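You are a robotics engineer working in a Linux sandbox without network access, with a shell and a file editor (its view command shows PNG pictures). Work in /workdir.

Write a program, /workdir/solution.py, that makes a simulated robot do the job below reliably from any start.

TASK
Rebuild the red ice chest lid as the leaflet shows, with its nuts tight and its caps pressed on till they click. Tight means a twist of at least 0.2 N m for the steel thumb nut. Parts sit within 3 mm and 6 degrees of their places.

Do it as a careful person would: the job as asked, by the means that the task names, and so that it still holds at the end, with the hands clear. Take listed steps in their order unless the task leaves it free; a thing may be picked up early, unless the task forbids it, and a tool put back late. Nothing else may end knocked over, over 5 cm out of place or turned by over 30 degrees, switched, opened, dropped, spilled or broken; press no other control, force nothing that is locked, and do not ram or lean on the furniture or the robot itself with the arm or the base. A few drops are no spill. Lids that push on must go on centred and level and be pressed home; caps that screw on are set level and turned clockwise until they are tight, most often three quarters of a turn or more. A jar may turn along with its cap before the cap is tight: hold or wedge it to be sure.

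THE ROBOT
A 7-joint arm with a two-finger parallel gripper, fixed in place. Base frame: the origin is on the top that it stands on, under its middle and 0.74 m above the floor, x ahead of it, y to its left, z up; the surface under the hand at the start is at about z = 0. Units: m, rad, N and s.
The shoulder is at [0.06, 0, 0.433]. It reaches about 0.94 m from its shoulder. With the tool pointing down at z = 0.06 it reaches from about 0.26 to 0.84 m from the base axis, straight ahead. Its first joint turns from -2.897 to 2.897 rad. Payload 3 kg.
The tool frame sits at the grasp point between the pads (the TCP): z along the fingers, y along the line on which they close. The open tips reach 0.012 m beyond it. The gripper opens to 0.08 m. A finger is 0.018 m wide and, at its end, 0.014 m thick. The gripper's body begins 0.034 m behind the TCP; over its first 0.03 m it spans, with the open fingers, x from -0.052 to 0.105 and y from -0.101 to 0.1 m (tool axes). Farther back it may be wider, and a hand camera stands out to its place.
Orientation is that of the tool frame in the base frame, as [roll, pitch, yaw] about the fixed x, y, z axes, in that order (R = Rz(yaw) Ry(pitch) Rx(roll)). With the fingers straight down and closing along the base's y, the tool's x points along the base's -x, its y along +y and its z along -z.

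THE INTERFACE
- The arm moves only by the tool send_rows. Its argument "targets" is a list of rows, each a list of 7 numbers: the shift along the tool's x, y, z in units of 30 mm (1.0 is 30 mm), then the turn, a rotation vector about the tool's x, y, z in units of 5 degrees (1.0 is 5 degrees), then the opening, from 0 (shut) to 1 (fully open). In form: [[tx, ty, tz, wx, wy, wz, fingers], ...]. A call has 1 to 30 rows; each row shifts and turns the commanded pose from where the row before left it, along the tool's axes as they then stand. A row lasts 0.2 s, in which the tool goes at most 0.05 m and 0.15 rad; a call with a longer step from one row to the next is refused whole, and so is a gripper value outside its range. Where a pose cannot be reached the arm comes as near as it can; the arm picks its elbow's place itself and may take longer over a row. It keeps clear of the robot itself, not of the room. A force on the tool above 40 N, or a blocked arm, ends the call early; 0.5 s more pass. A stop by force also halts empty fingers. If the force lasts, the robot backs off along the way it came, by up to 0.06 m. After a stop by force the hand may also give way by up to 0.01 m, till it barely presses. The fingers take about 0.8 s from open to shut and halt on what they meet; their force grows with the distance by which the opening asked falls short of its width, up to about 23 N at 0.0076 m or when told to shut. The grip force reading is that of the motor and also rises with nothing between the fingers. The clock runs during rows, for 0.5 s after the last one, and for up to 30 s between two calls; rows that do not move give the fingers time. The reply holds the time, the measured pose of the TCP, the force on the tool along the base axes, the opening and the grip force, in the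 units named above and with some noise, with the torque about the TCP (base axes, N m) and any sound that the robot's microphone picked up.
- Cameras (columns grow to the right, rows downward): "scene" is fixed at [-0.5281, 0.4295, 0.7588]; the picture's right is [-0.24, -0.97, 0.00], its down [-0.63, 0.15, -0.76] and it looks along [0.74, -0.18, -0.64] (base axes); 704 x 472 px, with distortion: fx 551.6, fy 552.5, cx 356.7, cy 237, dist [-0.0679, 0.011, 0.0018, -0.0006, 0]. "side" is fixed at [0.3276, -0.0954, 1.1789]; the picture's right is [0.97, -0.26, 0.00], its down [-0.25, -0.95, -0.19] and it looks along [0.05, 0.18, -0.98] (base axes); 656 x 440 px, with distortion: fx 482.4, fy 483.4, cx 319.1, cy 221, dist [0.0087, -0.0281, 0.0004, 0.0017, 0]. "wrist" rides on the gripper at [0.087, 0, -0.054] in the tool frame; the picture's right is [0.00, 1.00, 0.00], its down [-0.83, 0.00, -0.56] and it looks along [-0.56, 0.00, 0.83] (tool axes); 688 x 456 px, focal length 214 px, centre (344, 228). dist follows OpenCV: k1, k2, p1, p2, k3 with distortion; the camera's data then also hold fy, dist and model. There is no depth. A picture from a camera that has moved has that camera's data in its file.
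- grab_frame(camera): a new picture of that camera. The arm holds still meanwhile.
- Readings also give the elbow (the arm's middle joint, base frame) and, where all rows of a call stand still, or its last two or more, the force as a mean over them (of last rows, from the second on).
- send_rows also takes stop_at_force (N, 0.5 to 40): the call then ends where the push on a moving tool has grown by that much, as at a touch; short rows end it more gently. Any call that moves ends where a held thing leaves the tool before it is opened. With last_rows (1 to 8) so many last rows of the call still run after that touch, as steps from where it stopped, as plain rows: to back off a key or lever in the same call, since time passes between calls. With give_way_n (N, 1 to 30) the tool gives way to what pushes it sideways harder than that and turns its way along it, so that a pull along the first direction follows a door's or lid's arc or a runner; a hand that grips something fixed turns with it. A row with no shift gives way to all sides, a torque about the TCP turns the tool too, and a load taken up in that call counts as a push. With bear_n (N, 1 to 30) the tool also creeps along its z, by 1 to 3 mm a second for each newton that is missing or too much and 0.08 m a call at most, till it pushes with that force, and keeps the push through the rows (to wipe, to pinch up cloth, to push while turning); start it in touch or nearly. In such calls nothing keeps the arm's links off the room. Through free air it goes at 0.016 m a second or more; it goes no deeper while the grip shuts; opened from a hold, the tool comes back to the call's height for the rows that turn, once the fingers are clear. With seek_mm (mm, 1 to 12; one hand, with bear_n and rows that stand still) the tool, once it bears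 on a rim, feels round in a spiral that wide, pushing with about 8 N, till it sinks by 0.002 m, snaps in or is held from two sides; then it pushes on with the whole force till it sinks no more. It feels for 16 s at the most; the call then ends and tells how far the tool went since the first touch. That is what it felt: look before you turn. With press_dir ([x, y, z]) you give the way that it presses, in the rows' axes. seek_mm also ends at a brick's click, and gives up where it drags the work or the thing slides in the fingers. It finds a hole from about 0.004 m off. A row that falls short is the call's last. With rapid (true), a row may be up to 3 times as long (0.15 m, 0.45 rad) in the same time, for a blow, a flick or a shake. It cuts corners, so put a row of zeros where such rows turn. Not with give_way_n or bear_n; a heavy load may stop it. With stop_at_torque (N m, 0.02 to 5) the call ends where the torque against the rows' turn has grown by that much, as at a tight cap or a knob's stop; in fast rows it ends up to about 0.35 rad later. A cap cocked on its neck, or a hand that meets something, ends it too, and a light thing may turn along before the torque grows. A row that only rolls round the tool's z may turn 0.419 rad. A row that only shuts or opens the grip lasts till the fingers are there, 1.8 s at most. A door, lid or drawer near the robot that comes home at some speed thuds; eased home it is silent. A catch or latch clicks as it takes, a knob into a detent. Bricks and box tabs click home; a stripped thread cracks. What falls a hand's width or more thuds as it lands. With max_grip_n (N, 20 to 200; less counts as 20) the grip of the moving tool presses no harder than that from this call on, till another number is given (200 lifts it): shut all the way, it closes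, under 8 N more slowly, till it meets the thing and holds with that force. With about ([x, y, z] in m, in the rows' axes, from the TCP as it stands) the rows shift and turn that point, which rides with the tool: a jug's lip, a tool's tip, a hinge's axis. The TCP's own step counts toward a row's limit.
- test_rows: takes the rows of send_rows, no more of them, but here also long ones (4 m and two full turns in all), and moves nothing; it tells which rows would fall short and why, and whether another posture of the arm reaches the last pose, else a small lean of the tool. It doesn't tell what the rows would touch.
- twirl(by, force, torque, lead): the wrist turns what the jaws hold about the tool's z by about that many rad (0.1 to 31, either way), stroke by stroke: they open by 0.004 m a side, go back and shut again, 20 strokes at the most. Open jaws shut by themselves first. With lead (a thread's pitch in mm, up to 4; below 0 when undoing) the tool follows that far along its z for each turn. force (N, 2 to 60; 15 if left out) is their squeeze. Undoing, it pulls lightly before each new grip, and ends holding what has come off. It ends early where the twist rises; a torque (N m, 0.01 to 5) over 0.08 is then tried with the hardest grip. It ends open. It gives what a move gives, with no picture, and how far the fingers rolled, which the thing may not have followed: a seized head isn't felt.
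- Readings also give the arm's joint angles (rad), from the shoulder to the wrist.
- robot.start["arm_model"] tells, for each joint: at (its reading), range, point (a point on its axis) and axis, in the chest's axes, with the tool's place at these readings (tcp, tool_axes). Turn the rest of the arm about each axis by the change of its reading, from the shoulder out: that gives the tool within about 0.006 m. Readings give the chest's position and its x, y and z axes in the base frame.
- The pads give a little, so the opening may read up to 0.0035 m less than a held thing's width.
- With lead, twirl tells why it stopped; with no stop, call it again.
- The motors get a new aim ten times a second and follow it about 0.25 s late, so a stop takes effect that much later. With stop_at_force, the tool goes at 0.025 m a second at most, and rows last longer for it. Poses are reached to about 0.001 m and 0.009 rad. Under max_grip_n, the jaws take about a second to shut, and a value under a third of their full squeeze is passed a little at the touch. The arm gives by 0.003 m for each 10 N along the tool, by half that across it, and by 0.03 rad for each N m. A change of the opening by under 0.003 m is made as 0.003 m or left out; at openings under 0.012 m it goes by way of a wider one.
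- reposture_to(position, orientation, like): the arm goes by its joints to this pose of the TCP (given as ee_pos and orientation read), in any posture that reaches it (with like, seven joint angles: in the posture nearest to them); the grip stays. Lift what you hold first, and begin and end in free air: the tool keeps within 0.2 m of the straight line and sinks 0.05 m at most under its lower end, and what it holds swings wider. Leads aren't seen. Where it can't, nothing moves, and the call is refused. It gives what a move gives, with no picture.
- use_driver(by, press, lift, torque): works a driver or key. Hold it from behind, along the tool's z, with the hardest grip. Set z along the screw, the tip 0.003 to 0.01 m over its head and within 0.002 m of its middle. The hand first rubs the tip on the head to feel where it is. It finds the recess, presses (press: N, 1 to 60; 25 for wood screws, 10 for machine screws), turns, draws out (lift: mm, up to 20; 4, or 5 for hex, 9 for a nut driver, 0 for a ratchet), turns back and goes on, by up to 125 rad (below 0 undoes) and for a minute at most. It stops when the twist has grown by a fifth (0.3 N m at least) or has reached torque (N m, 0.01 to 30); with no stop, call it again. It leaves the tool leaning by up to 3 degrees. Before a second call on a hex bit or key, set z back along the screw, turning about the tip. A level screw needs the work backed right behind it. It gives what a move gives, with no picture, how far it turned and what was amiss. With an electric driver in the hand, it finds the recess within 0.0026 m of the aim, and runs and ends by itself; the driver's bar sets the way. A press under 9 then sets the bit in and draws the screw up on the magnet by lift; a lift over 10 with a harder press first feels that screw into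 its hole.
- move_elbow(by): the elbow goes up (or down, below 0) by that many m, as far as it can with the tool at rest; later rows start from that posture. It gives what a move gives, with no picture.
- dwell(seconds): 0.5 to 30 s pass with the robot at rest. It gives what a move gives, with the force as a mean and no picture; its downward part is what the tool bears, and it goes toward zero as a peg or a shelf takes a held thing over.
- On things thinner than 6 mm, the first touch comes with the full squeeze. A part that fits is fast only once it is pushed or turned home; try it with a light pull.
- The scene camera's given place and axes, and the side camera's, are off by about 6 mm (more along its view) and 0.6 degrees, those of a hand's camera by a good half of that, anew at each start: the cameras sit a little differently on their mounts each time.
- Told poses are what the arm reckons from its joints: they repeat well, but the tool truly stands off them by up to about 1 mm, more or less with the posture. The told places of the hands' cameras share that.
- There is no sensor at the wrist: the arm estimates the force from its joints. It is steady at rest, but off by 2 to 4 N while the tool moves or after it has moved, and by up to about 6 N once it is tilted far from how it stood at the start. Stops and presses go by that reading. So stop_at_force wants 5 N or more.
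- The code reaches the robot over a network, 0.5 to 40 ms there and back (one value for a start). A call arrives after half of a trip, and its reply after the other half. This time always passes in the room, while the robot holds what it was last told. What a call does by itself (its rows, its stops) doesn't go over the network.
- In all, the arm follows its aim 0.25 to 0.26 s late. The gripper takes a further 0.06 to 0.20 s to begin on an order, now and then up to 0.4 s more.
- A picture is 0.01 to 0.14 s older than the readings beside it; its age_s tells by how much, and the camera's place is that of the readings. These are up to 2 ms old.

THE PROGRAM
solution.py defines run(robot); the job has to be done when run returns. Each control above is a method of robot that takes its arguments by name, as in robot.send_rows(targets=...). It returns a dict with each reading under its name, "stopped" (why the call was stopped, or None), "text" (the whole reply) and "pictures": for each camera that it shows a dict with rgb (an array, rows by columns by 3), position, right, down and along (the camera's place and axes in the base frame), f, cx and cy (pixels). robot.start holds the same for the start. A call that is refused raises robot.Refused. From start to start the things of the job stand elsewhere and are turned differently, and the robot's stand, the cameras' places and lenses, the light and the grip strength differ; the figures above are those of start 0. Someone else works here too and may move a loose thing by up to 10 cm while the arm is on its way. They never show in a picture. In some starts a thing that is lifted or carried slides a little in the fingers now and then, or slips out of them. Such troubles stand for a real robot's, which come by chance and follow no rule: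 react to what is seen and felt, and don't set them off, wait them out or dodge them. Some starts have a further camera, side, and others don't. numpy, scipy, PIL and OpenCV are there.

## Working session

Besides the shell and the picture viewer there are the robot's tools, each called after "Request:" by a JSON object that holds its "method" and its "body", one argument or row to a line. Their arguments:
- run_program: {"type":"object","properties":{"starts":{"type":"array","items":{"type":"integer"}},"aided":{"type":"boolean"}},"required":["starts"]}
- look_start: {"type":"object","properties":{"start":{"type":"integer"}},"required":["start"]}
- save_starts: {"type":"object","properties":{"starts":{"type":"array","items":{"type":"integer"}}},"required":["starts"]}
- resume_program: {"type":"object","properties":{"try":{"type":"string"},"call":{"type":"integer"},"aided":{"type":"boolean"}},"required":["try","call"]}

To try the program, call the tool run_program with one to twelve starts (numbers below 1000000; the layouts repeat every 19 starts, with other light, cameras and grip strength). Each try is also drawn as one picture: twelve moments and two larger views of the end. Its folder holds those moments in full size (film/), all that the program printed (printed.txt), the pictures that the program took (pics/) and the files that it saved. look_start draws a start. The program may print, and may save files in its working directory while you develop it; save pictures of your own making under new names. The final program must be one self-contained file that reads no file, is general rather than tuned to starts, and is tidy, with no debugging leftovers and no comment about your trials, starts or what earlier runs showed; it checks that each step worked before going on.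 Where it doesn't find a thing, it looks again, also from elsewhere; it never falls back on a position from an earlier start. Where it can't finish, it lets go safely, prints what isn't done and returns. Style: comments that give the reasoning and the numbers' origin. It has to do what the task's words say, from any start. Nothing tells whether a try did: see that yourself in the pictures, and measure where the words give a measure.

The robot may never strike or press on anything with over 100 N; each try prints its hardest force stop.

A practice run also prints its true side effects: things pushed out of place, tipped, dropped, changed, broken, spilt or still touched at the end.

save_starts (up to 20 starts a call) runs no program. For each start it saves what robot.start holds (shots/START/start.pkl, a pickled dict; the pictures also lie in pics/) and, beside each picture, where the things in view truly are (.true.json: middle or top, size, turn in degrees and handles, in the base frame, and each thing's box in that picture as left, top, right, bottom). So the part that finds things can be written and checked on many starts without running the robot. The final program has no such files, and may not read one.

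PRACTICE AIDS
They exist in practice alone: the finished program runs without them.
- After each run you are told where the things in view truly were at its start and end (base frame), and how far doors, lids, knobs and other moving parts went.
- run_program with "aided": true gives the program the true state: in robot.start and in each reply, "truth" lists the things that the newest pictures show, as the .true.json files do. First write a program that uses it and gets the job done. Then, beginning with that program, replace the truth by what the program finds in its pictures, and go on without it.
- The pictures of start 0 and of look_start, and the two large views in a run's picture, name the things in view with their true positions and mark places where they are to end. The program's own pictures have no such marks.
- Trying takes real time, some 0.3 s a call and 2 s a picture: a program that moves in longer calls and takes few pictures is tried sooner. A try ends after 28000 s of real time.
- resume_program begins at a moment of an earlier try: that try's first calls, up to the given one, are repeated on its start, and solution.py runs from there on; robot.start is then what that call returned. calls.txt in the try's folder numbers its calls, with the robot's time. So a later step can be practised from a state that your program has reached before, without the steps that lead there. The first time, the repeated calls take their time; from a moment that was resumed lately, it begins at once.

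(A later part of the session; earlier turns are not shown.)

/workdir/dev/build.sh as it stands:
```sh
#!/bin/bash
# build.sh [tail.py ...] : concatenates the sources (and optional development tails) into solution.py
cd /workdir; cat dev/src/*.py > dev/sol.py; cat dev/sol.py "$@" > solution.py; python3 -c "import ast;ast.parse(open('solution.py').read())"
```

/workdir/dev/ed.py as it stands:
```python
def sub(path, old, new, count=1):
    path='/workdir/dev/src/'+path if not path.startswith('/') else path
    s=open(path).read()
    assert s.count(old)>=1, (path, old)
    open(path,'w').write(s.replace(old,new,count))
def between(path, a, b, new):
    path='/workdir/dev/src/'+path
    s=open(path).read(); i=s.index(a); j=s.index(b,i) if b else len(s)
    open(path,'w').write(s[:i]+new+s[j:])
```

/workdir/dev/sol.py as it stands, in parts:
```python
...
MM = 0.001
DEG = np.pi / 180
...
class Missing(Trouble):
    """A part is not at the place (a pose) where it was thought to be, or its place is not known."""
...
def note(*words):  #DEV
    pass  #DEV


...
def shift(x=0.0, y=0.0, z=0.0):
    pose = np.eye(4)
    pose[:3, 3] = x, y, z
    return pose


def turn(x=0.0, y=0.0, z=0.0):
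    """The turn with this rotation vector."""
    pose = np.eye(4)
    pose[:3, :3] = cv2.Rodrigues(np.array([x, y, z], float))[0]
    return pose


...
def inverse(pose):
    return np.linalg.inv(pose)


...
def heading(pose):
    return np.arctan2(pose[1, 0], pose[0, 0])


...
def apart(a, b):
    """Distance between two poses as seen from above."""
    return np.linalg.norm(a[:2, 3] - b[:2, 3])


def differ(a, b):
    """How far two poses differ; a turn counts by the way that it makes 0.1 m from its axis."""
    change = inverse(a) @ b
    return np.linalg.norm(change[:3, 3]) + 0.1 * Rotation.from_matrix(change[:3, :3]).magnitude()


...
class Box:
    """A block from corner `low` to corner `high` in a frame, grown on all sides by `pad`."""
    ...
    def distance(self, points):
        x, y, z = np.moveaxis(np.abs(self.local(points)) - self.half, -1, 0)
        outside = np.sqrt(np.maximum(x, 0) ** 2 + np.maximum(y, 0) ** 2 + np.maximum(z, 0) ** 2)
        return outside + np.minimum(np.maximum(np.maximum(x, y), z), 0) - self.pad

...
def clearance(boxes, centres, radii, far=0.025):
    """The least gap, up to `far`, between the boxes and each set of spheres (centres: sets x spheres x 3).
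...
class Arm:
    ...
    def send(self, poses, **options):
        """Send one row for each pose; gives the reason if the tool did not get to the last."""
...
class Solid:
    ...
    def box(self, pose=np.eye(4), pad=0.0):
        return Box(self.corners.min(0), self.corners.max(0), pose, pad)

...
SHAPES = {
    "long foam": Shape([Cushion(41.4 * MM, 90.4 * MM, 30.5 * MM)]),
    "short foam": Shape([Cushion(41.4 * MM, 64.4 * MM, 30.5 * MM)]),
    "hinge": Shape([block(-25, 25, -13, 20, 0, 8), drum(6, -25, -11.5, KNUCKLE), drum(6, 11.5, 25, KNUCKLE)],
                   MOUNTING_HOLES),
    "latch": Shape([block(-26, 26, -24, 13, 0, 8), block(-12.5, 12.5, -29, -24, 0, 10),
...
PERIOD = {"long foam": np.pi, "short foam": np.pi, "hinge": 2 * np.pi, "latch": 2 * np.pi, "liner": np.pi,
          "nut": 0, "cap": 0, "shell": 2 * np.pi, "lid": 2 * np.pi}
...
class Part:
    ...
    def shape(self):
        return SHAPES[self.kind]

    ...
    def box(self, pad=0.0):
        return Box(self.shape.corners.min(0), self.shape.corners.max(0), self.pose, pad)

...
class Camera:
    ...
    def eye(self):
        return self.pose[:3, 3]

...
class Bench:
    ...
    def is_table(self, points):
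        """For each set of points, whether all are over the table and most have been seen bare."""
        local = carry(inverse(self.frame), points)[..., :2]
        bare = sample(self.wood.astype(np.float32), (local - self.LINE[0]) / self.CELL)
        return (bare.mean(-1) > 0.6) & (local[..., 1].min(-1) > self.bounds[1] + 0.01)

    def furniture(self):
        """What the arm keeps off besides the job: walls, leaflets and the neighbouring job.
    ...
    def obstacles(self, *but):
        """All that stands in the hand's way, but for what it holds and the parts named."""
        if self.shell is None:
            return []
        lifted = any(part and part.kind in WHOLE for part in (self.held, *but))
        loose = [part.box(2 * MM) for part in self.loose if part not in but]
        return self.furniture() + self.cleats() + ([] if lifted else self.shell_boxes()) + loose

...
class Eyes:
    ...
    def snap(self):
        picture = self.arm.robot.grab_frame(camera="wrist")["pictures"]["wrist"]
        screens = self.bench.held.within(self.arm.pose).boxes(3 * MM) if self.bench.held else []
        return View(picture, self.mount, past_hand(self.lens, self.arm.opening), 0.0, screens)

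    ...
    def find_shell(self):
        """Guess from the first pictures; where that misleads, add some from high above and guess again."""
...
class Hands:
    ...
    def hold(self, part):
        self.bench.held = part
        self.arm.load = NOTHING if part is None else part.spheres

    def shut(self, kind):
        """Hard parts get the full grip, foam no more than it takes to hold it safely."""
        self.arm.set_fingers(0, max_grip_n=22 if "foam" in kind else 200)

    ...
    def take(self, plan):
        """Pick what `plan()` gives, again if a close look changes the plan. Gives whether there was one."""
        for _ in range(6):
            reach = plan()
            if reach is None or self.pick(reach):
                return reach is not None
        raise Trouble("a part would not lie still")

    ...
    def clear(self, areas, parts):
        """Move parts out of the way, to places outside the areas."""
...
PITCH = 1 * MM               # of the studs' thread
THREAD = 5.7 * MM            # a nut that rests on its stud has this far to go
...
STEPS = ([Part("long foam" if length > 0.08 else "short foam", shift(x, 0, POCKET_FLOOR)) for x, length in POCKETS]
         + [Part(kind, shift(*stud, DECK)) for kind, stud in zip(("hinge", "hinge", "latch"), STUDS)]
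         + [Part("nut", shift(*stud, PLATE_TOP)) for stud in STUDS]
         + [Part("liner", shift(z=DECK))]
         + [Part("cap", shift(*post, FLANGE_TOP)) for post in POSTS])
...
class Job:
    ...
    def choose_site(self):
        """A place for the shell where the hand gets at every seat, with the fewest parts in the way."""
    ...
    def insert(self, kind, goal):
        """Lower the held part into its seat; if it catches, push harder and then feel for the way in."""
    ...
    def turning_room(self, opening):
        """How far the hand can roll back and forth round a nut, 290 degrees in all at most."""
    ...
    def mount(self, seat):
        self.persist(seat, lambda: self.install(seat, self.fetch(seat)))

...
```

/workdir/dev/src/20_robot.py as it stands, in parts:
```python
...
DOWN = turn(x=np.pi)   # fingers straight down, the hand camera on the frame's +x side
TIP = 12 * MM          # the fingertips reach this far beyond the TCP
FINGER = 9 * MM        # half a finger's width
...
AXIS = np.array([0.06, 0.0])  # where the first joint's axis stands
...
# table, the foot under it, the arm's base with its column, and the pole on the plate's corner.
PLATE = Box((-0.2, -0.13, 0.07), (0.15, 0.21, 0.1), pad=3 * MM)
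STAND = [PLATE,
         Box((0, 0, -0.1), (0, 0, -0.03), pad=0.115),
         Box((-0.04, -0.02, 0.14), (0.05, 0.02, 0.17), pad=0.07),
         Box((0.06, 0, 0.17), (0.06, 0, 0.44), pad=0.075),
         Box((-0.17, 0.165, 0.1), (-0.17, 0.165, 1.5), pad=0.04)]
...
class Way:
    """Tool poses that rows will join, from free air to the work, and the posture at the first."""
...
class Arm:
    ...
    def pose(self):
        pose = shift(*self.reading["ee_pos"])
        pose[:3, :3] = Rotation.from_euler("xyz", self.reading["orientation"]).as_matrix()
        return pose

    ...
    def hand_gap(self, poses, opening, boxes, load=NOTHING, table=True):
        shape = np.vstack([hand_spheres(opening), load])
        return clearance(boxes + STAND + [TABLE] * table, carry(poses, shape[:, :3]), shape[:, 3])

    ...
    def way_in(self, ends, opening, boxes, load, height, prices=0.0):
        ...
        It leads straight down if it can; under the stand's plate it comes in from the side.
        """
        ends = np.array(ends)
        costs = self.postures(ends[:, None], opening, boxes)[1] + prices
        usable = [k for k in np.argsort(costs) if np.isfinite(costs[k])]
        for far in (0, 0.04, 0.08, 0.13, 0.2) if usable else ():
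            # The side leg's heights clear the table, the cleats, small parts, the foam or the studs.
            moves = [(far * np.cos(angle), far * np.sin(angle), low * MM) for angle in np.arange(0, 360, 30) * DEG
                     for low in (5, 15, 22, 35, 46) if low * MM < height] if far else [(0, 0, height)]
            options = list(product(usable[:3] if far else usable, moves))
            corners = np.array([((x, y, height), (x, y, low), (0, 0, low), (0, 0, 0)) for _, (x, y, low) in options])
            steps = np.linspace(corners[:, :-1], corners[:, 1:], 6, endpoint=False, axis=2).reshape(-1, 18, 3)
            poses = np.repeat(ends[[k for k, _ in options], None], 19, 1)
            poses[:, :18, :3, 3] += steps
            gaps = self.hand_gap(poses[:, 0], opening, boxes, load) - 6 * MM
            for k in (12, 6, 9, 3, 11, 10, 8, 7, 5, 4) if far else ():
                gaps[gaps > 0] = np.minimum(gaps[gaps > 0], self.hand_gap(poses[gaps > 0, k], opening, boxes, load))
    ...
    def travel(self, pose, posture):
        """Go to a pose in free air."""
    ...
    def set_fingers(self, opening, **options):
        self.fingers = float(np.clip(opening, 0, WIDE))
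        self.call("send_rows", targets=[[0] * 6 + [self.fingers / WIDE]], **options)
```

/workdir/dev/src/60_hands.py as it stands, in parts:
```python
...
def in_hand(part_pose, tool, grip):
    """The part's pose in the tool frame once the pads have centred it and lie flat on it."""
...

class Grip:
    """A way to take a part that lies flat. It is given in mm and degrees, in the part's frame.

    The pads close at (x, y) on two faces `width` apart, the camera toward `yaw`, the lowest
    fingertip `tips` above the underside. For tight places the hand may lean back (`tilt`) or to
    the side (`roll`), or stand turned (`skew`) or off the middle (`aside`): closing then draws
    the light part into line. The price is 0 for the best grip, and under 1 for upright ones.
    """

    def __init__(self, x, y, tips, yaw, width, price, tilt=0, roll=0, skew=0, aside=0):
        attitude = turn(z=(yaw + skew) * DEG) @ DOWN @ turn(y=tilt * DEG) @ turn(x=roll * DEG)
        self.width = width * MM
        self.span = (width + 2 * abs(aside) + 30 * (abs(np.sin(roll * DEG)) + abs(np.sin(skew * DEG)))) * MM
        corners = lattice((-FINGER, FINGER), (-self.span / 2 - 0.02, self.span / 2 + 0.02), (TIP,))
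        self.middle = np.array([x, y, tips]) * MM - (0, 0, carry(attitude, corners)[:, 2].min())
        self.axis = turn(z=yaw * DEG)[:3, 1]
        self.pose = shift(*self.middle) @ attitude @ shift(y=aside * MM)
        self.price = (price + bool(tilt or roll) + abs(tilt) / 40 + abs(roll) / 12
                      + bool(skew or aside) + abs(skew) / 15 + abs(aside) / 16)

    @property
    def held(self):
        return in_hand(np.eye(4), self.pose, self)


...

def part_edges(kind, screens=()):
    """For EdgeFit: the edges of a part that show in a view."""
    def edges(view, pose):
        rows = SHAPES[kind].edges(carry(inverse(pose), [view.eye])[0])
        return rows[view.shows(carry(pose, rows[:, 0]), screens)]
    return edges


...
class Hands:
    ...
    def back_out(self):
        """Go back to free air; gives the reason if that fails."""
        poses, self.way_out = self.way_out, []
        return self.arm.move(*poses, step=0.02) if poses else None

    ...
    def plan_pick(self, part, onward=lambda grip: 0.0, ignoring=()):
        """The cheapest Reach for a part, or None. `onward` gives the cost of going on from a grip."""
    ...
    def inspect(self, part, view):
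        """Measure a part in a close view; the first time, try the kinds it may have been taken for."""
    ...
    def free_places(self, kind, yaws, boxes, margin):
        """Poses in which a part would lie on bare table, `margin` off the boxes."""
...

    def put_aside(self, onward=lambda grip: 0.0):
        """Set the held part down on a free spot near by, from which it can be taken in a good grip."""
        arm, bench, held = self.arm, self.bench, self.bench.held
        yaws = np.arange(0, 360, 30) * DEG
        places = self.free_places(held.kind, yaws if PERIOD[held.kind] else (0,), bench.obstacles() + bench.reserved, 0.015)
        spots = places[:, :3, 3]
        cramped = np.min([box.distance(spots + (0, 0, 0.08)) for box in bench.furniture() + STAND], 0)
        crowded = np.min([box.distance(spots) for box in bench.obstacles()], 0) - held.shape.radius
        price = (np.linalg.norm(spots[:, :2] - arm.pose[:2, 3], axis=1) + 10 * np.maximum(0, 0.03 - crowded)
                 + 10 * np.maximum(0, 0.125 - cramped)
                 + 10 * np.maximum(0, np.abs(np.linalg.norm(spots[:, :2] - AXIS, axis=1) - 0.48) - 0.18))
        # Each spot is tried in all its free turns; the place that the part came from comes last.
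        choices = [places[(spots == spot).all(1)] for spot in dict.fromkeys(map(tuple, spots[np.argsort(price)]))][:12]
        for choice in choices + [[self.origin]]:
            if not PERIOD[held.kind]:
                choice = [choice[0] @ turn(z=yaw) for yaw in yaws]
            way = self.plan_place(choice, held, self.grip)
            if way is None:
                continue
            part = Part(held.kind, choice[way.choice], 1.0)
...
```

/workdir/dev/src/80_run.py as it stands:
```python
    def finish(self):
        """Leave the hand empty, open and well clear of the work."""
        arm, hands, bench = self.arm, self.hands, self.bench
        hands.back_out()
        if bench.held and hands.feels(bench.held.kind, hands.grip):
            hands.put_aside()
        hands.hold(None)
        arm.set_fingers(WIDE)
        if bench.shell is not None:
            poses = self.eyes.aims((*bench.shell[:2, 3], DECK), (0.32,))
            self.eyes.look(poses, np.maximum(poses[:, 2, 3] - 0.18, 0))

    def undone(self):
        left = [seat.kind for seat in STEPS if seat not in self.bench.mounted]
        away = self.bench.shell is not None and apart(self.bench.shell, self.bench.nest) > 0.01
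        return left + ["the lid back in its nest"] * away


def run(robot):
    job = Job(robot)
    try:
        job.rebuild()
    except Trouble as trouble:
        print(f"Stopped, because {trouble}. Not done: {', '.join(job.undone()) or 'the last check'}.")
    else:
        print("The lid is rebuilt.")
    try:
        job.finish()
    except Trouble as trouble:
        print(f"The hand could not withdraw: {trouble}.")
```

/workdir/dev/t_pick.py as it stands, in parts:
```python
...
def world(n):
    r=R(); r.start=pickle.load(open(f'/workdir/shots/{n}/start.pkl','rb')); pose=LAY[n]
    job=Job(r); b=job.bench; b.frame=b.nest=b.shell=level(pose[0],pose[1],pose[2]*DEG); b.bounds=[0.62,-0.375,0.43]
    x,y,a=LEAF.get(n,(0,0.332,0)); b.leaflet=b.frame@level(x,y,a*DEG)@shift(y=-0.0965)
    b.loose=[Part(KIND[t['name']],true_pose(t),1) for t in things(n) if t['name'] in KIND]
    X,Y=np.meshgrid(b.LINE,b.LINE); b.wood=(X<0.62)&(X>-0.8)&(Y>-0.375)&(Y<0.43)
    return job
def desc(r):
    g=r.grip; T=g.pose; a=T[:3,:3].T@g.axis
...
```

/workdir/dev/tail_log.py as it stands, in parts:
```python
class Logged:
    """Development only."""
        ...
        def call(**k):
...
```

```bash
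cd /workdir; python3 - <<'E'
import sys; sys.path.insert(0,'dev')
from ed import *
sub('80_run.py','''        away = self.bench.shell is not None and apart(self.bench.shell, self.bench.nest) > 0.01
        return left + ["the lid back in its nest"] * away''','''        if self.bench.shell is not None and apart(self.bench.shell, self.bench.nest) > 0.01:
            left.append("the lid back in its nest")
        return left''')
sub('20_robot.py','PLATE = Box((-0.2, -0.13, 0.07), (0.15, 0.21, 0.1), pad=3 * MM)','PLATE = Box((-0.2, -0.13, 0.073), (0.15, 0.21, 0.1), pad=3 * MM)')
sub('20_robot.py','(5, 15, 22, 35, 46)','(5, 14, 22, 35, 46)')

between('60_hands.py','class Grip:','def part_edges','''def attitude(yaw, tilt=0, roll=0):
    """The hand with its camera toward `yaw`, leaning back by `tilt` and sideways by `roll` (degrees)."""
    return turn(z=yaw * DEG) @ DOWN @ turn(y=tilt * DEG) @ turn(x=roll * DEG)


class Grip:
    """A way to take a part that lies flat. It is given in mm and degrees, in the part's frame.

    The pads close at (x, y) on two faces `width` apart, the camera toward `yaw`, the lowest
    fingertip `tips` above the underside. For tight places the hand may lean back (`tilt`), or
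    stand turned (`skew`) or off the middle (`aside`): closing then draws the light part into
    line. The price is 0 for the best grip, and under 1 for upright ones.
    """

    def __init__(self, x, y, tips, yaw, width, price, tilt=0, skew=0, aside=0):
        self.width = width * MM
        self.span = (width + 2 * abs(aside) + 30 * abs(np.sin(skew * DEG))) * MM
        self.middle = np.array([x * MM, y * MM, tips * MM + TIP * np.cos(tilt * DEG) + FINGER * abs(np.sin(tilt * DEG))])
        self.axis = turn(z=yaw * DEG)[:3, 1]
        self.pose = shift(*self.middle) @ attitude(yaw + skew, tilt) @ shift(y=aside * MM)
        self.price = price + bool(tilt) + abs(tilt) / 40 + bool(skew or aside) + abs(skew) / 15 + abs(aside) / 16

    @property
    def held(self):
        return in_hand(np.eye(4), self.pose, self)


@cache
def grips_for(kind):
    tilts, across, along = (0, 15, -15, 30, 43), (90, -90), (0, 180)
    if "foam" in kind:
        # 12 mm of the block between the pads, which is as much as will stand proud of the deck.
        ys = (0, -20, 20) if kind == "long foam" else (0, -10, 10)
        grips = [Grip(0, y, 17, yaw, 41, abs(y) / 60, tilt) for y, yaw, tilt in product(ys, across, tilts)]
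        grips += [Grip(0, y, 17, yaw, 41, abs(y) / 60, tilt, aside=aside)
                  for y, yaw, tilt, aside in product(ys, across, (0, 20), (-8, 8, -16, 16))]
        if kind == "short foam":
            grips += [Grip(0, 0, 17, yaw, 64, 0.6, tilt) for yaw, tilt in product(along, tilts)]
        return grips
    if kind in ("hinge", "latch"):
        # By the ends of the row of holes, so that a push on the stud cannot tip the plate.
        if kind == "hinge":
            holds = [(0, 1, 90, 50, 0), (0, 9, 90, 50, 0.7), (0, 3.5, 0, 33, 1.5), (-18, 9, 0, 44, 1.5), (18, 9, 0, 44, 1.5)]
        else:
            holds = [(0, -1, 90, 52, 0), (0, -9, 90, 52, 0.7), (0, -11, 0, 48, 1.5)]
        return [Grip(x, y, 1.5, yaw + half, width, price, tilt, skew=skew)
                for (x, y, yaw, width, price), half, tilt, skew in product(holds, along, tilts, (0, -20, 20))]
    if kind == "liner":
        return [Grip(x, 0, 16.5, yaw, 17.4, abs(x) / 30, tilt) for x, yaw, tilt in product((0, -15, 15), along, tilts)]
    if kind == "shell":   # by the rib between the middle pockets, 2 mm off their floors
        return [Grip(0, y, 10, yaw, 16, abs(y) / 20, tilt) for y, yaw, tilt in product((0, -10, 10), across, tilts)]
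    if kind == "lid":     # by the liner's handle, across it or end to end
        return [Grip(0, 0, 42, yaw, width, price, tilt) for yaws, width, price in ((along, 17.4, 0), (across, 70, 0.5))
                for yaw, tilt in product(yaws, tilts)]
    # At 9 mm the fingertips stay above the latch's hook beside a nut, and the liner's back beside a cap.
    width, yaws = 24 if kind == "nut" else 17.5, range(0, 360, 15)
    return ([Grip(0, 0, 9, yaw, width, 0, tilt) for yaw, tilt in product(yaws, tilts)]
            + [Grip(0, 0, 3, yaw, width, 1, tilt) for yaw, tilt in product(range(0, 360, 5), (34, 38, 42))]
            + [Grip(0, 0, 9, yaw, width, 1, tilt, aside=aside) for yaw, tilt, aside in product(yaws, (0, 30), (-20, 20))])


@cache
def touches_for(kind):
    """Poses, in the part's frame, in which the shut fingers stand on its top; and their prices."""
    spots = {"hinge": [(0, 4, 8), (0, -7, 8), (-17, 0, 8), (17, 0, 8), (-18, 22, 12), (18, 22, 12)],
             "latch": [(0, -5, 8), (0, 7, 8), (-18, -14, 8), (18, -14, 8)],
             "liner": [(0, 0, 31), (-80, 0, 14.6), (80, 0, 14.6)]}.get(kind, [(0, 0, SHAPES[kind].height / MM)])
    leans = [(0, 0), (20, 0), (-15, 0), (35, 0), *product((0, 15), (-32, -26, -15, 15, 26, 32))]
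    poses, prices = [], []
    for (rank, spot), yaw, (tilt, roll) in product(enumerate(spots), range(0, 360, 10), leans):
        hand = attitude(yaw, tilt, roll)
        lowest = np.array([-FINGER * np.sign(hand[2, 0].round(3)), -14 * MM * np.sign(hand[2, 1].round(3)), TIP])
        poses.append(shift(*np.array(spot) * MM) @ hand @ shift(*-lowest))
        prices.append(rank / 10 + (abs(tilt) + abs(roll)) / 30)
    return np.array(poses), np.array(prices)


''')
between('60_hands.py','    def put_aside(','        # Each spot is tried','''    def awkwardness(self, part, spots):
        """How hard the part would be to take at each spot: for walls, neighbours and the arm's reach."""
        cramped = np.min([box.distance(spots + (0, 0, 0.08)) for box in self.bench.furniture() + STAND], 0)
        crowded = np.min([box.distance(spots) for box in self.bench.obstacles(part)], 0) - part.shape.radius
        stretch = np.abs(np.linalg.norm(spots[:, :2] - AXIS, axis=1) - 0.48)
        return 10 * (np.maximum(0, 0.125 - cramped) + np.maximum(0, 0.03 - crowded) + np.maximum(0, stretch - 0.18))

    def put_aside(self, onward=lambda grip: 0.0):
        """Set the held part down on a free spot near by, from which it can be taken in a good grip."""
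        arm, bench, held = self.arm, self.bench, self.bench.held
        yaws = np.arange(0, 360, 30) * DEG
        places = self.free_places(held.kind, yaws if PERIOD[held.kind] else (0,), bench.obstacles() + bench.reserved, 0.015)
        spots = places[:, :3, 3]
        price = np.linalg.norm(spots[:, :2] - arm.pose[:2, 3], axis=1) + self.awkwardness(held, spots)
''')
s=open('/workdir/dev/src/60_hands.py').read().rstrip('\n')
s+='''

    def plan_drag(self, part):
        """The Way that sets the shut fingers on a part and slides it to a handier spot, or None."""
        arm, boxes = self.arm, self.bench.obstacles(part)
        touches, prices = touches_for(part.kind)
        touches = part.pose @ touches
        gaps = arm.hand_gap(touches, 0, boxes, table=False)
        prices = prices + 100 * np.maximum(0, 8 * MM - gaps)
        order = [k for k in np.argsort(prices) if gaps[k] > 0][:300]
        if not order:
            return None
        ways = np.array([[touch @ shift(z=-self.HOVER), touch] for touch in touches[order]])
        costs = arm.postures(ways, 0, boxes)[1] + prices[order]
        ways = ways[[k for k in np.argsort(costs)[:12] if np.isfinite(costs[k])]]
        moves = np.array([(far * np.cos(angle), far * np.sin(angle), 0)
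                          for far, angle in product((0.03, 0.06, 0.09, 0.13), np.arange(0, 360, 15) * DEG)])
        # On its way the part must come no closer to anything than it is now, or than 5 mm.
        body = part.spheres
        swept = body[:, :3] + np.linspace(0, moves, 9, axis=1)[:, :, None]
        gaps = clearance(boxes + STAND, swept, body[:, 3])
        moves = moves[(gaps.min(1) > min(gaps[0, 0], 5 * MM) - 0.5 * MM) & self.bench.is_table(swept[:, -1])]
        price = self.awkwardness(part, part.pose[:3, 3] + moves) + np.linalg.norm(moves, axis=1)
        for move in moves[np.argsort(price)[:16]] if len(ways) else ():
            paths = np.array([[hover, touch, shift(*move / 2) @ touch, shift(*move) @ touch, shift(*move) @ hover]
                              for hover, touch in ways])
            postures, costs = arm.postures(paths, 0, boxes)
            best = np.argmin(costs + np.arange(len(costs)) / 10)
            if np.isfinite(costs[best]) and self.plan_pick(Part(part.kind, shift(*move) @ part.pose), ignoring=[part]):
                return Way(costs[best], paths[best], postures[best])
        return None

    def drag(self, part, way):
        """Slide a part along a Way, pressing with 5 N: the rubber tips grip it better than the table does."""
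        arm, before = self.arm, part.pose
        arm.set_fingers(0)
        arm.travel(way.poses[0], way.posture)
        self.inspect(part, self.eyes.snap())
        if differ(part.pose, before) > 0.02:
            return
        hover, touch, _, end, away = shift(*part.pose[:3, 3] - before[:3, 3]) @ way.poses
        self.way_out = [hover]
        stopped = arm.move(shift(z=4 * MM) @ touch @ shift(z=-0.02)) or arm.move(shift(z=4 * MM) @ touch, stop_at_force=8)
        if stopped:
            arm.vain.append(touch)
            raise Missing(f"the fingers did not get down to the {part.kind}", part.pose)
        arm.move(shift(z=-2 * MM) @ touch, step=0.002)
        note("touch", (arm.pose[:3, 3] - touch[:3, 3]) / MM)
        arm.move(shift(z=-2 * MM) @ end, step=0.005, stop_at_force=15)
        part.pose = shift(*(arm.pose - touch)[:2, 3]) @ part.pose
        self.way_out = [shift(z=6 * MM) @ arm.aim, arm.aim @ shift(z=-self.HOVER)]
        self.back_out()

'''
open('/workdir/dev/src/60_hands.py','w').write(s)
E
bash dev/build.sh; cat dev/t_lay.py | head -30; cat dev/x.py | head -60; cat > /tmp/dbg.py <<'E'
import sys; sys.path.insert(0,'/workdir/dev')
from t_pick import *
for n,kind in ((1,'long foam'),(2,'hinge'),(13,'hinge'),(9,'nut'),(12,'cap')):
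    job=world(n); b=job.bench; arm=job.arm; H=job.hands
    for p in [p for p in b.loose if p.kind==kind]:
        t0=time.time(); r=H.plan_pick(p,ignoring=b.loose)
        if r is None or r.way.cost>2.5:
            w=H.plan_drag(p)
            print(n,kind,(inverse(b.frame)@p.pose)[:2,3].round(3),r and desc(r),'| drag',w and (round(w.cost,1),(inverse(b.frame)@w.poses[1])[:3,2].round(2),(inverse(b.frame)@w.poses[3])[:2,3].round(3)),round(time.time()-t0))
E
cd dev; python3 /tmp/dbg.py
```

```text
from data import *
import json
LAY={0:(0.21,0.26,0),1:(0.39,-0.26,180),2:(0.438,-0.071,-45),8:(0.403,-0.035,-45),10:(0.26,-0.31,-90),18:(0.26,-0.26,-90),3:(0.01,0.26,0),5:(0.19,0.177,-45),6:(0.26,0.09,-90),7:(0.26,-0.01,-90)}
for a,bs in {0:(9,12,16),1:(4,),2:(11,13,14,15),10:(17,)}.items():
    for b in bs: LAY[b]=LAY[a]
def things(n):
    T={}
    for f in glob.glob(f'/workdir/shots/{n}/pics/*.true.json'):
        d=json.load(open(f))
        for t in (d if isinstance(d,list) else d['things']): T[(t['name'],tuple(t['centre']))]=t
    return list(T.values())
if __name__=='__main__':
    ims=[]
    for n in range(19):
        S=level(*LAY[n][:2],LAY[n][2]*DEG); im=np.full((330,440,3),255,np.uint8)
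        def px(P): 
            q=carry(inverse(S),P); return np.c_[(q[:,0]+0.47)*400,(0.45-q[:,1])*400].astype(np.int32)
        def poly(box,c,t=1): cv2.polylines(im,[cv2.convexHull(px(box.corners()))],True,c,t)
        poly(PLATE,(0,0,0),2); poly(Box(SHELL_SIZE*(-1,-1,0),SHELL_SIZE,S),(0,0,200),2); poly(Box((-0.39,-0.375,0),(0.62,0.43,0),S),(150,150,150))
        for r in (0.2,0.77): cv2.circle(im,tuple(px([(0.06,0,0)])[0].tolist()),int(r*400),(0,160,0))
        names=[]
        for t in things(n):
            s=np.array(t['size'])/2; c={'long foam block':(255,120,0),'short foam block':(255,200,0),'steel thumb nut':(0,150,255),'press cap':(200,0,200)}.get(t['name'],(60,60,60))
            if t['name'] not in KIND and t['name'] not in('lid shell','lid leaflet'): names.append((t['name'],carry(inverse(S),[t['centre']])[0,:2].round(2).tolist())); c=(0,0,255)
            poly(Box(-s,s,level(*t['centre'][:2],t['yaw']*DEG)),c,2 if t['name'] in KIND else 1)
        print(n,sum(t['name'] in KIND for t in things(n)),names)
        cv2.putText(im,str(n),(5,25),0,0.9,(0,0,0),2); ims.append(im)
    ims.append(ims[0]*0+255)
    cv2.imwrite('/tmp/lay.png',np.vstack([np.hstack(ims[i:i+4]) for i in range(0,20,4)]))
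from show import *
ims=[]
def best(d,P):
    return max(d['views'],key=lambda v:v.shows(P,STAND).mean()**4/np.linalg.norm(v.eye-P.mean(0)))
for run,P in (('runs/010_start26',[(-0.011,-0.143,0.01),(0,-0.12,0.01)]),('runs/010_start24',[(0.171,-0.055,0.01),(0.12,0,0.01)])):
    d=survey(run); v=best(d,np.array(P)); ims.append((255*(v.rgb/255)**0.55).astype(np.uint8))
top=np.hstack(ims); ims=[]
for run in ('runs/010_start20','runs/010_start26'):
    d=survey(run); t=[x for x in d['truth'] if x['name']=='lid liner'][0]; p=level(*t['centre'][:2],t['yaw']*DEG)
    v=best(d,carry(p,SHAPES['liner'].corners)); ims.append(overlay(v,SHAPES['liner'],p,344,2,gamma=1.3))
save('/tmp/a.png',np.vstack([top,np.hstack(ims)]))
1 long foam [-0.05  0.2 ] None | drag (np.float64(0.1), array([-0., -0., -1.]), array([-0.07,  0.17])) 2
2 hinge [0.29 0.36] None | drag (np.float64(1.2), array([ 0.22,  0.53, -0.82]), array([0.35, 0.22])) 1
13 hinge [0.3  0.32] None | drag (np.float64(0.4), array([-0.01,  0.26, -0.97]), array([0.32, 0.25])) 2
9 nut [-0.05 -0.17] nut r=0.13 cost=2.9 price=2.1 lean=43 span=24/24 q3=0.2 q5=0.2 q6=0.6 | drag (np.float64(0.7), array([-0.57, -0.05, -0.82]), array([ 0.07, -0.14])) 1
12 cap [-0.03 -0.14] None | drag (np.float64(0.4), array([-0.56, -0.11, -0.82]), array([ 0.1 , -0.14])) 1
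```

```bash
cd /workdir; python3 - <<'E'
import sys; sys.path.insert(0,'dev')
from t_pick import *
D={}
for n in (1,2,13,9,12,7,4):
    j=world(n); D[n]=dict(nest=j.bench.nest.round(5).tolist(),leaflet=j.bench.leaflet.round(5).tolist(),loose=[(p.kind,p.pose.round(5).tolist()) for p in j.bench.loose])
open('dev/x_drag.py','w').write("\n\nWORLD="+repr(D)+'''

def tru(robot,kind,near):
    ts=[t for t in robot.truth or [] if kind.split()[0] in t["name"]]
    if ts:
        t=min(ts,key=lambda t:np.linalg.norm(np.array(t["centre"])-near)); return t["centre"],t["yaw"],t["tilt"]

def setup(robot):
    job=Job(robot); robot.job=job; b=job.bench
    T=robot.start["truth"]
    def miss(n): return sum(min(np.linalg.norm(np.array(p)[:2,3]-t["centre"][:2]) for k,p in WORLD[n]["loose"]) for t in T if "foam" in t["name"] or "nut" in t["name"])
    n=min(WORLD,key=miss); note("layout",n)
    job.eyes.find_shell(); b.leaflet=np.array(WORLD[n]["leaflet"]); b.loose=[Part(k,np.array(p),1) for k,p in WORLD[n]["loose"]]
    X,Y=np.meshgrid(b.LINE,b.LINE); b.wood=(X<0.62)&(X>-0.8)&(Y>-0.375)&(Y<0.43); b.bounds=[0.62,-0.375,0.43]
    return n,job

def test_drag(robot,job,p):
    w=job.hands.plan_drag(p); before=p.pose
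    note("DRAG",p.kind,p.pose[:2,3],w and (w.poses[1][:3,2],(w.poses[3]-w.poses[1])[:2,3]/MM))
    if not w: return
    try:
        job.hands.drag(p,w); job.eyes.snap()
        note("DRAGGED",p.kind,"expected",p.box().frame[:3,3]/MM,heading(p.pose)/DEG,"truth",tru(robot,p.kind,p.pose[:3,3]))
    except Trouble as e:
        note("FAILED",e); job.hands.back_out()

def run(robot):
    robot=Logged(robot); n,job=setup(robot); b,H,arm=job.bench,job.hands,job.arm
    if n in (1,2,13,9,12):
        for p in list(b.loose):
            r=H.plan_pick(p,ignoring=b.loose)
            if r is None or (n==9 and p.kind=="nut" and r.grip.price>2):
                if r:
                    try:
                        H.take(lambda:H.plan_pick(p)); H.put_aside(); note("PICKED AND PUT")
                    except Trouble as e: note("FAILED",e); H.back_out()
                else: test_drag(robot,job,p)
    if n==4:
        for kind in ("short foam","hinge","latch","nut","cap","liner"):
            test_drag(robot,job,next(p for p in b.loose if p.kind==kind))
    if n==1:
        for name,pos,yaw,way in (("back",(0.36,0.30,0.2),0,(0,0.04,0)),("right",(0.47,-0.15,0.2),90,(0.07,0,0))):
            pose=b.frame@shift(*pos)@attitude(yaw); q,c=arm.postures([[pose]],arm.opening,b.obstacles())
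            note("WALL",name,c)
            if np.isfinite(c[0]):
                arm.travel(pose,q[0]); arm.set_fingers(0.02)
                s=arm.move(shift(*b.frame[:3,:3]@way)@pose,step=0.004,stop_at_force=7)
                note("WALL",name,s,(inverse(b.frame)@arm.pose)[:3,3]/MM); arm.move(pose)
    if n==13:
        for name,pos,yaw,way in (("back",(0.36,0.29,0.1),0,(0,0.07,0)),):
            pose=b.frame@shift(*pos)@attitude(yaw,0,0); q,c=arm.postures([[pose]],arm.opening,b.obstacles())
            note("WALL",name,c)
    if n==7:
        site=job.choose_site(); area=site.box(0.015); b.reserved.append(area)
        H.clear([],[p for p in b.loose if area.distance(p.pose[:3,3])<p.shape.radius]); job.mount(site)
        job.mount(STEPS[4])
        def screw(goal):
            H.hold(None); op=0.032; start=arm.aim
            back,forth=job.turning_room(op); turns=0; z0=goal[2,3]
            def go(angle,z,**k):
                pose=start@turn(z=angle); pose[2,3]=z
                cur=back+(heading(inverse(start)@arm.aim)-back+0.3)%(2*np.pi)-0.3
                s=arm.roll(angle-cur,arm.aim[2,3]-z,**k)
                return s,back+(heading(inverse(start)@arm.aim)-back+0.3)%(2*np.pi)-0.3-cur
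            def yaw(): return tru(robot,"shell",b.shell[:3,3])
            job.eyes.snap()
            while True:
                arm.set_fingers(op); go(back,z0-min(turns*PITCH,THREAD-MM)); H.shut("nut")
                s,a=go(forth if turns<4.8 else back+0.8,arm.aim[2,3],stop_at_torque=0.3); turns+=a/2/np.pi; note("STROKE",turns,s,yaw())
                if (s and turns>5.5) or turns>7: break
            for push,rows in ((0,6),(0,1),(3,6),(3,1),(5,6),(0,6)):
                arm.set_fingers(op); go(back,z0-THREAD); H.shut("nut"); base=arm.aim
                if push: arm.move(shift(z=-push*MM)@base)
                arm.call("dwell",seconds=0.5)
                arm.send([arm.aim@turn(z=0.35*(k+1)/rows) for k in range(rows)])
                arm.call("dwell",seconds=0.5); arm.set_fingers(op); job.eyes.snap(); note("TEST",push,rows,yaw())
            raise SystemExit
        job.screw_down=screw
        try: job.mount(STEPS[7])
        except SystemExit: pass
''')
E
bash dev/build.sh dev/tail_log.py dev/x_drag.py
```

```text
(no output)
```

Request:
{"method": "run_program", "body": {
  "starts": [1,2,13,9,12,7,4],
  "aided": true
}}

```text
start 1: the program ran to its end; ended at 49 s after 25 calls; force stops 0; side effects: none; picture: runs/021_start1/film.png
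truly, at the start (base frame, m): long foam block middle [0.297, -0.432, 0.015], turned 104.0 degrees; short foam block middle [0.562, -0.426, 0.015], turned 52.0 degrees; short foam block middle [0.089, -0.339, 0.015], turned 168.0 degrees; long foam block middle [0.44, -0.455, 0.015], turned -100.0 degrees; lid liner middle [0.665, -0.207, 0.016], turned -82.0 degrees; hinge leaf middle [0.168, -0.351, 0.006], turned -118.0 degrees; hinge leaf middle [0.202, -0.432, 0.006], turned -23.0 degrees; latch catch middle [0.123, -0.461, 0.008], turned 94.0 degrees; steel thumb nut middle [0.024, -0.517, 0.009], turned -73.0 degrees; steel thumb nut middle [0.153, -0.176, 0.009], turned 125.0 degrees; steel thumb nut middle [0.172, -0.065, 0.009], turned 107.0 degrees; press cap middle [0.239, -0.001, 0.009], turned -6.0 degrees; press cap middle [0.238, -0.115, 0.009], turned -51.0 degrees; press cap middle [0.139, -0.251, 0.009], turned -85.0 degrees; press cap middle [-0.037, -0.28, 0.009], turned -124.0 degrees; lid shell middle [0.39, -0.26, 0.022], turned 180.0 degrees
truly, at the end (base frame, m): long foam block middle [0.297, -0.432, 0.015], turned 104.0 degrees; short foam block middle [0.562, -0.426, 0.015], turned 52.0 degrees; short foam block middle [0.089, -0.339, 0.015], turned 168.0 degrees; long foam block middle [0.45, -0.438, 0.015], turned -100.0 degrees; lid liner middle [0.665, -0.207, 0.016], turned -82.0 degrees; hinge leaf middle [0.168, -0.351, 0.006], turned -118.0 degrees; hinge leaf middle [0.202, -0.432, 0.006], turned -23.0 degrees; latch catch middle [0.123, -0.461, 0.008], turned 94.0 degrees; steel thumb nut middle [0.024, -0.517, 0.009], turned -73.0 degrees; steel thumb nut middle [0.153, -0.176, 0.009], turned 125.0 degrees; steel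 thumb nut middle [0.172, -0.065, 0.009], turned 107.0 degrees; press cap middle [0.239, -0.001, 0.009], turned -6.0 degrees; press cap middle [0.238, -0.115, 0.009], turned -51.0 degrees; press cap middle [0.139, -0.251, 0.009], turned -85.0 degrees; press cap middle [-0.037, -0.28, 0.009], turned -124.0 degrees; lid leaflet middle [0.384, -0.598, 0.133], turned 180.0 degrees

start 2: the program ran to its end; ended at 44 s after 21 calls; force stops 0; side effects: none; picture: runs/021_start2/film.png
truly, at the start (base frame, m): long foam block middle [0.608, -0.007, 0.015], turned 45.0 degrees; short foam block middle [0.433, 0.163, 0.015], turned 77.0 degrees; short foam block middle [0.721, -0.149, 0.015], turned 100.0 degrees; long foam block middle [0.532, 0.089, 0.015], turned 68.0 degrees; lid liner middle [0.289, 0.189, 0.016], turned 46.0 degrees; hinge leaf middle [0.687, -0.307, 0.006], turned -47.0 degrees; hinge leaf middle [0.89, -0.026, 0.006], turned 145.0 degrees; latch catch middle [0.649, -0.215, 0.008], turned -1.0 degrees; steel thumb nut middle [0.539, -0.269, 0.009], turned 46.0 degrees; steel thumb nut middle [0.595, -0.167, 0.009], turned 129.0 degrees; steel thumb nut middle [0.674, -0.059, 0.009], turned -19.0 degrees; press cap middle [0.448, -0.31, 0.009], turned -110.0 degrees; press cap middle [0.48, -0.462, 0.009], turned -103.0 degrees; press cap middle [0.74, -0.346, 0.009], turned 51.0 degrees; press cap middle [0.427, -0.248, 0.009], turned -48.0 degrees; lid shell middle [0.438, -0.071, 0.022], turned -45.0 degrees
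truly, at the end (base frame, m): long foam block middle [0.608, -0.007, 0.015], turned 45.0 degrees; short foam block middle [0.433, 0.163, 0.015], turned 77.0 degrees; short foam block middle [0.721, -0.149, 0.015], turned 100.0 degrees; long foam block middle [0.532, 0.089, 0.015], turned 68.0 degrees; lid liner middle [0.289, 0.189, 0.016], turned 46.0 degrees; hinge leaf middle [0.687, -0.307, 0.006], turned -47.0 degrees; hinge leaf middle [0.83, -0.135, 0.006], turned 141.0 degrees; latch catch middle [0.649, -0.215, 0.008], turned -1.0 degrees; steel thumb nut middle [0.539, -0.269, 0.009], turned 46.0 degrees; steel thumb nut middle [0.595, -0.167, 0.009], turned 129.0 degrees; steel thumb nut middle [0.674, -0.059, 0.009], turned -19.0 degrees; press cap middle [0.448, -0.31, 0.009], turned -110.0 degrees; press cap middle [0.48, -0.462, 0.009], turned -103.0 degrees; press cap middle [0.74, -0.346, 0.009], turned 51.0 degrees; press cap middle [0.427, -0.248, 0.009], turned -48.0 degrees; lid leaflet middle [0.673, 0.164, 0.133], turned -45.0 degrees

start 13: the program ran to its end; ended at 44 s after 21 calls; force stops 0; side effects: none; picture: runs/021_start13/film.png
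truly, at the start (base frame, m): long foam block middle [0.641, -0.026, 0.015], turned 32.0 degrees; short foam block middle [0.462, 0.126, 0.015], turned 53.0 degrees; short foam block middle [0.721, -0.103, 0.015], turned 37.0 degrees; long foam block middle [0.547, 0.065, 0.015], turned 33.0 degrees; lid liner middle [0.248, 0.122, 0.016], turned 48.0 degrees; hinge leaf middle [0.401, -0.351, 0.006], turned -130.0 degrees; hinge leaf middle [0.87, -0.058, 0.006], turned 58.0 degrees; latch catch middle [0.819, -0.291, 0.008], turned -160.0 degrees; steel thumb nut middle [0.788, -0.154, 0.009], turned -129.0 degrees; steel thumb nut middle [0.559, -0.269, 0.009], turned 23.0 degrees; steel thumb nut middle [0.678, -0.286, 0.009], turned -33.0 degrees; press cap middle [0.48, -0.319, 0.009], turned 49.0 degrees; press cap middle [0.525, -0.351, 0.009], turned 81.0 degrees; press cap middle [0.673, -0.218, 0.009], turned 131.0 degrees; press cap middle [0.599, -0.204, 0.009], turned -134.0 degrees; lid shell middle [0.438, -0.071, 0.022], turned -45.0 degrees
truly, at the end (base frame, m): long foam block middle [0.641, -0.026, 0.015], turned 32.0 degrees; short foam block middle [0.462, 0.126, 0.015], turned 53.0 degrees; short foam block middle [0.721, -0.103, 0.015], turned 37.0 degrees; long foam block middle [0.547, 0.065, 0.015], turned 33.0 degrees; lid liner middle [0.248, 0.122, 0.016], turned 48.0 degrees; hinge leaf middle [0.401, -0.351, 0.006], turned -130.0 degrees; hinge leaf middle [0.866, -0.08, 0.006], turned 61.0 degrees; latch catch middle [0.819, -0.291, 0.008], turned -160.0 degrees; steel thumb nut middle [0.788, -0.154, 0.009], turned -129.0 degrees; steel thumb nut middle [0.559, -0.269, 0.009], turned 23.0 degrees; steel thumb nut middle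 [0.678, -0.286, 0.009], turned -33.0 degrees; press cap middle [0.48, -0.319, 0.009], turned 49.0 degrees; press cap middle [0.525, -0.351, 0.009], turned 81.0 degrees; press cap middle [0.673, -0.218, 0.009], turned 131.0 degrees; press cap middle [0.599, -0.204, 0.009], turned -134.0 degrees; lid leaflet middle [0.673, 0.164, 0.133], turned -45.0 degrees

start 9: the program ran to its end; ended at 53 s after 36 calls; force stops 0; side effects: none; picture: runs/021_start9/film.png
truly, at the start (base frame, m): long foam block middle [0.298, 0.436, 0.015], turned 93.0 degrees; short foam block middle [0.057, 0.437, 0.015], turned 87.0 degrees; short foam block middle [0.406, 0.419, 0.015], turned 96.0 degrees; long foam block middle [0.172, 0.426, 0.015], turned 87.0 degrees; lid liner middle [-0.071, 0.311, 0.016], turned 91.0 degrees; hinge leaf middle [0.481, 0.125, 0.006], turned 86.0 degrees; hinge leaf middle [0.525, 0.509, 0.006], turned -14.0 degrees; latch catch middle [0.621, 0.45, 0.008], turned 67.0 degrees; steel thumb nut middle [0.16, 0.09, 0.009], turned 5.0 degrees; steel thumb nut middle [0.411, 0.288, 0.009], turned 2.0 degrees; steel thumb nut middle [0.399, 0.178, 0.009], turned 156.0 degrees; press cap middle [0.453, 0.278, 0.009], turned -56.0 degrees; press cap middle [0.5, 0.429, 0.009], turned 29.0 degrees; press cap middle [0.384, 0.119, 0.009], turned 149.0 degrees; press cap middle [0.504, 0.306, 0.009], turned -48.0 degrees; lid leaflet middle [0.168, 0.577, 0.133], turned 0.0 degrees
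truly, at the end (base frame, m): long foam block middle [0.304, 0.429, 0.015], turned 93.0 degrees; short foam block middle [0.057, 0.437, 0.015], turned 87.0 degrees; short foam block middle [0.406, 0.419, 0.015], turned 96.0 degrees; long foam block middle [0.156, 0.419, 0.015], turned 87.0 degrees; lid liner middle [-0.071, 0.311, 0.016], turned 91.0 degrees; hinge leaf middle [0.481, 0.125, 0.006], turned 86.0 degrees; hinge leaf middle [0.525, 0.509, 0.006], turned -14.0 degrees; latch catch middle [0.621, 0.45, 0.008], turned 67.0 degrees; steel thumb nut middle [0.16, 0.09, 0.009], turned 5.0 degrees; steel thumb nut middle [0.411, 0.288, 0.009], turned 2.0 degrees; steel thumb nut middle [0.399, 0.178, 0.009], turned 156.0 degrees; press cap middle [0.453, 0.278, 0.009], turned -56.0 degrees; press cap middle [0.5, 0.429, 0.009], turned 29.0 degrees; press cap middle [0.384, 0.119, 0.009], turned 149.0 degrees; press cap middle [0.504, 0.306, 0.009], turned -48.0 degrees; lid shell middle [0.21, 0.26, 0.022], turned 0.0 degrees

start 12: the program ran to its end; ended at 38 s after 19 calls; force stops 0; side effects: none; picture: runs/021_start12/film.png
truly, at the start (base frame, m): long foam block middle [0.544, 0.468, 0.015], turned 91.0 degrees; short foam block middle [0.139, 0.43, 0.015], turned -45.0 degrees; short foam block middle [0.329, 0.418, 0.015], turned 146.0 degrees; long foam block middle [0.228, 0.433, 0.015], turned -168.0 degrees; lid liner middle [-0.083, 0.332, 0.016], turned 95.0 degrees; hinge leaf middle [0.64, 0.32, 0.006], turned 66.0 degrees; hinge leaf middle [0.425, 0.168, 0.006], turned 152.0 degrees; latch catch middle [0.48, 0.343, 0.008], turned -91.0 degrees; steel thumb nut middle [0.429, 0.404, 0.009], turned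 -169.0 degrees; steel thumb nut middle [0.637, 0.407, 0.009], turned -113.0 degrees; steel thumb nut middle [0.402, 0.005, 0.009], turned -154.0 degrees; press cap middle [0.569, 0.344, 0.009], turned -59.0 degrees; press cap middle [0.441, 0.235, 0.009], turned -175.0 degrees; press cap middle [0.179, 0.121, 0.009], turned -9.0 degrees; press cap middle [0.509, 0.18, 0.009], turned -36.0 degrees; lid leaflet middle [0.21, 0.592, 0.133], turned 0.0 degrees
truly, at the end (base frame, m): long foam block middle [0.544, 0.468, 0.015], turned 91.0 degrees; short foam block middle [0.139, 0.43, 0.015], turned -45.0 degrees; short foam block middle [0.329, 0.418, 0.015], turned 146.0 degrees; long foam block middle [0.228, 0.433, 0.015], turned -168.0 degrees; lid liner middle [-0.083, 0.332, 0.016], turned 95.0 degrees; hinge leaf middle [0.64, 0.32, 0.006], turned 66.0 degrees; hinge leaf middle [0.425, 0.168, 0.006], turned 152.0 degrees; latch catch middle [0.48, 0.343, 0.008], turned -91.0 degrees; steel thumb nut middle [0.429, 0.404, 0.009], turned -169.0 degrees; steel thumb nut middle [0.637, 0.407, 0.009], turned -113.0 degrees; steel thumb nut middle [0.402, 0.005, 0.009], turned -154.0 degrees; press cap middle [0.569, 0.344, 0.009], turned -59.0 degrees; press cap middle [0.441, 0.235, 0.009], turned -175.0 degrees; press cap middle [0.197, 0.122, 0.009], turned -92.0 degrees; press cap middle [0.509, 0.18, 0.009], turned -36.0 degrees; lid shell middle [0.21, 0.26, 0.022], turned 0.0 degrees

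start 7: the program ran to its end; ended at 294 s after 210 calls; force stops 0; side effects: none; picture: runs/021_start7/film.png
truly, at the start (base frame, m): long foam block middle [0.429, -0.098, 0.015], turned -88.0 degrees; short foam block middle [0.43, 0.183, 0.015], turned 94.0 degrees; short foam block middle [0.417, -0.174, 0.015], turned 147.0 degrees; long foam block middle [0.422, 0.036, 0.015], turned -103.0 degrees; lid liner middle [0.223, 0.264, 0.016], turned -10.0 degrees; hinge leaf middle [0.169, -0.215, 0.006], turned 123.0 degrees; hinge leaf middle [0.311, -0.405, 0.006], turned -64.0 degrees; latch catch middle [0.521, -0.285, 0.008], turned -37.0 degrees; steel thumb nut middle [0.192, -0.42, 0.009], turned 42.0 degrees; steel thumb nut middle [0.186, -0.337, 0.009], turned 124.0 degrees; steel thumb nut middle [0.386, -0.379, 0.009], turned 69.0 degrees; press cap middle [0.251, -0.19, 0.009], turned 177.0 degrees; press cap middle [0.206, -0.278, 0.009], turned -97.0 degrees; press cap middle [0.286, -0.327, 0.009], turned -63.0 degrees; press cap middle [-0.011, -0.143, 0.009], turned -1.0 degrees
truly, at the end (base frame, m): long foam block middle [0.429, -0.098, 0.015], turned -88.0 degrees; short foam block middle [0.43, 0.183, 0.015], turned 94.0 degrees; short foam block middle [0.417, -0.174, 0.015], turned 147.0 degrees; long foam block middle [0.422, 0.036, 0.015], turned -103.0 degrees; lid liner middle [0.223, 0.264, 0.016], turned -10.0 degrees; hinge leaf middle [0.169, -0.215, 0.006], turned 123.0 degrees; hinge leaf middle [0.17, -0.514, 0.032], turned 169.0 degrees; latch catch middle [0.521, -0.285, 0.008], turned -37.0 degrees; steel thumb nut middle [0.171, -0.506, 0.043], turned 16.0 degrees; steel thumb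 nut middle [0.267, -0.28, 0.009], turned 150.0 degrees; steel thumb nut middle [0.386, -0.379, 0.009], turned 69.0 degrees; press cap middle [0.251, -0.19, 0.009], turned 177.0 degrees; press cap middle [0.206, -0.278, 0.009], turned -97.0 degrees; press cap middle [0.286, -0.327, 0.009], turned -63.0 degrees; press cap middle [-0.011, -0.143, 0.009], turned -1.0 degrees; lid shell middle [0.102, -0.414, 0.022], turned 169.0 degrees

start 4: the program ran to its end; ended at 95 s after 67 calls; force stops 1, the hardest at 40 N; side effects: none; picture: runs/021_start4/film.png
truly, at the start (base frame, m): long foam block middle [0.318, -0.429, 0.015], turned -82.0 degrees; short foam block middle [0.543, -0.402, 0.015], turned 96.0 degrees; short foam block middle [0.137, -0.324, 0.015], turned -103.0 degrees; long foam block middle [0.435, -0.432, 0.015], turned -121.0 degrees; lid liner middle [0.671, -0.233, 0.016], turned -99.0 degrees; hinge leaf middle [0.375, -0.066, 0.006], turned -27.0 degrees; hinge leaf middle [0.254, 0.042, 0.006], turned -132.0 degrees; latch catch middle [0.034, -0.212, 0.008], turned -153.0 degrees; steel thumb nut middle [0.121, -0.243, 0.009], turned 44.0 degrees; steel thumb nut middle [0.225, -0.417, 0.009], turned 73.0 degrees; steel thumb nut middle [0.045, -0.146, 0.009], turned 43.0 degrees; press cap middle [0.207, -0.334, 0.009], turned 38.0 degrees; press cap middle [0.301, -0.038, 0.009], turned -18.0 degrees; press cap middle [0.071, -0.397, 0.009], turned 58.0 degrees; press cap middle [0.047, -0.445, 0.009], turned 121.0 degrees; lid shell middle [0.39, -0.26, 0.022], turned 180.0 degrees
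truly, at the end (base frame, m): long foam block middle [0.318, -0.429, 0.015], turned -82.0 degrees; short foam block middle [0.547, -0.408, 0.015], turned 96.0 degrees; short foam block middle [0.137, -0.324, 0.015], turned -103.0 degrees; long foam block middle [0.435, -0.432, 0.015], turned -121.0 degrees; lid liner middle [0.67, -0.204, 0.016], turned -99.0 degrees; hinge leaf middle [0.442, -0.083, 0.006], turned -29.0 degrees; hinge leaf middle [0.254, 0.042, 0.006], turned -132.0 degrees; latch catch middle [0.035, -0.217, 0.008], turned -153.0 degrees; steel thumb nut middle [0.116, -0.248, 0.009], turned 44.0 degrees; steel thumb nut middle [0.225, -0.417, 0.009], turned 73.0 degrees; steel thumb nut middle [0.045, -0.146, 0.009], turned 43.0 degrees; press cap middle [0.206, -0.339, 0.009], turned 38.0 degrees; press cap middle [0.301, -0.038, 0.009], turned -18.0 degrees; press cap middle [0.071, -0.397, 0.009], turned 58.0 degrees; press cap middle [0.047, -0.445, 0.009], turned 121.0 degrees; brass thumb nut middle [0.805, -0.19, 0.006], turned -180.0 degrees
```

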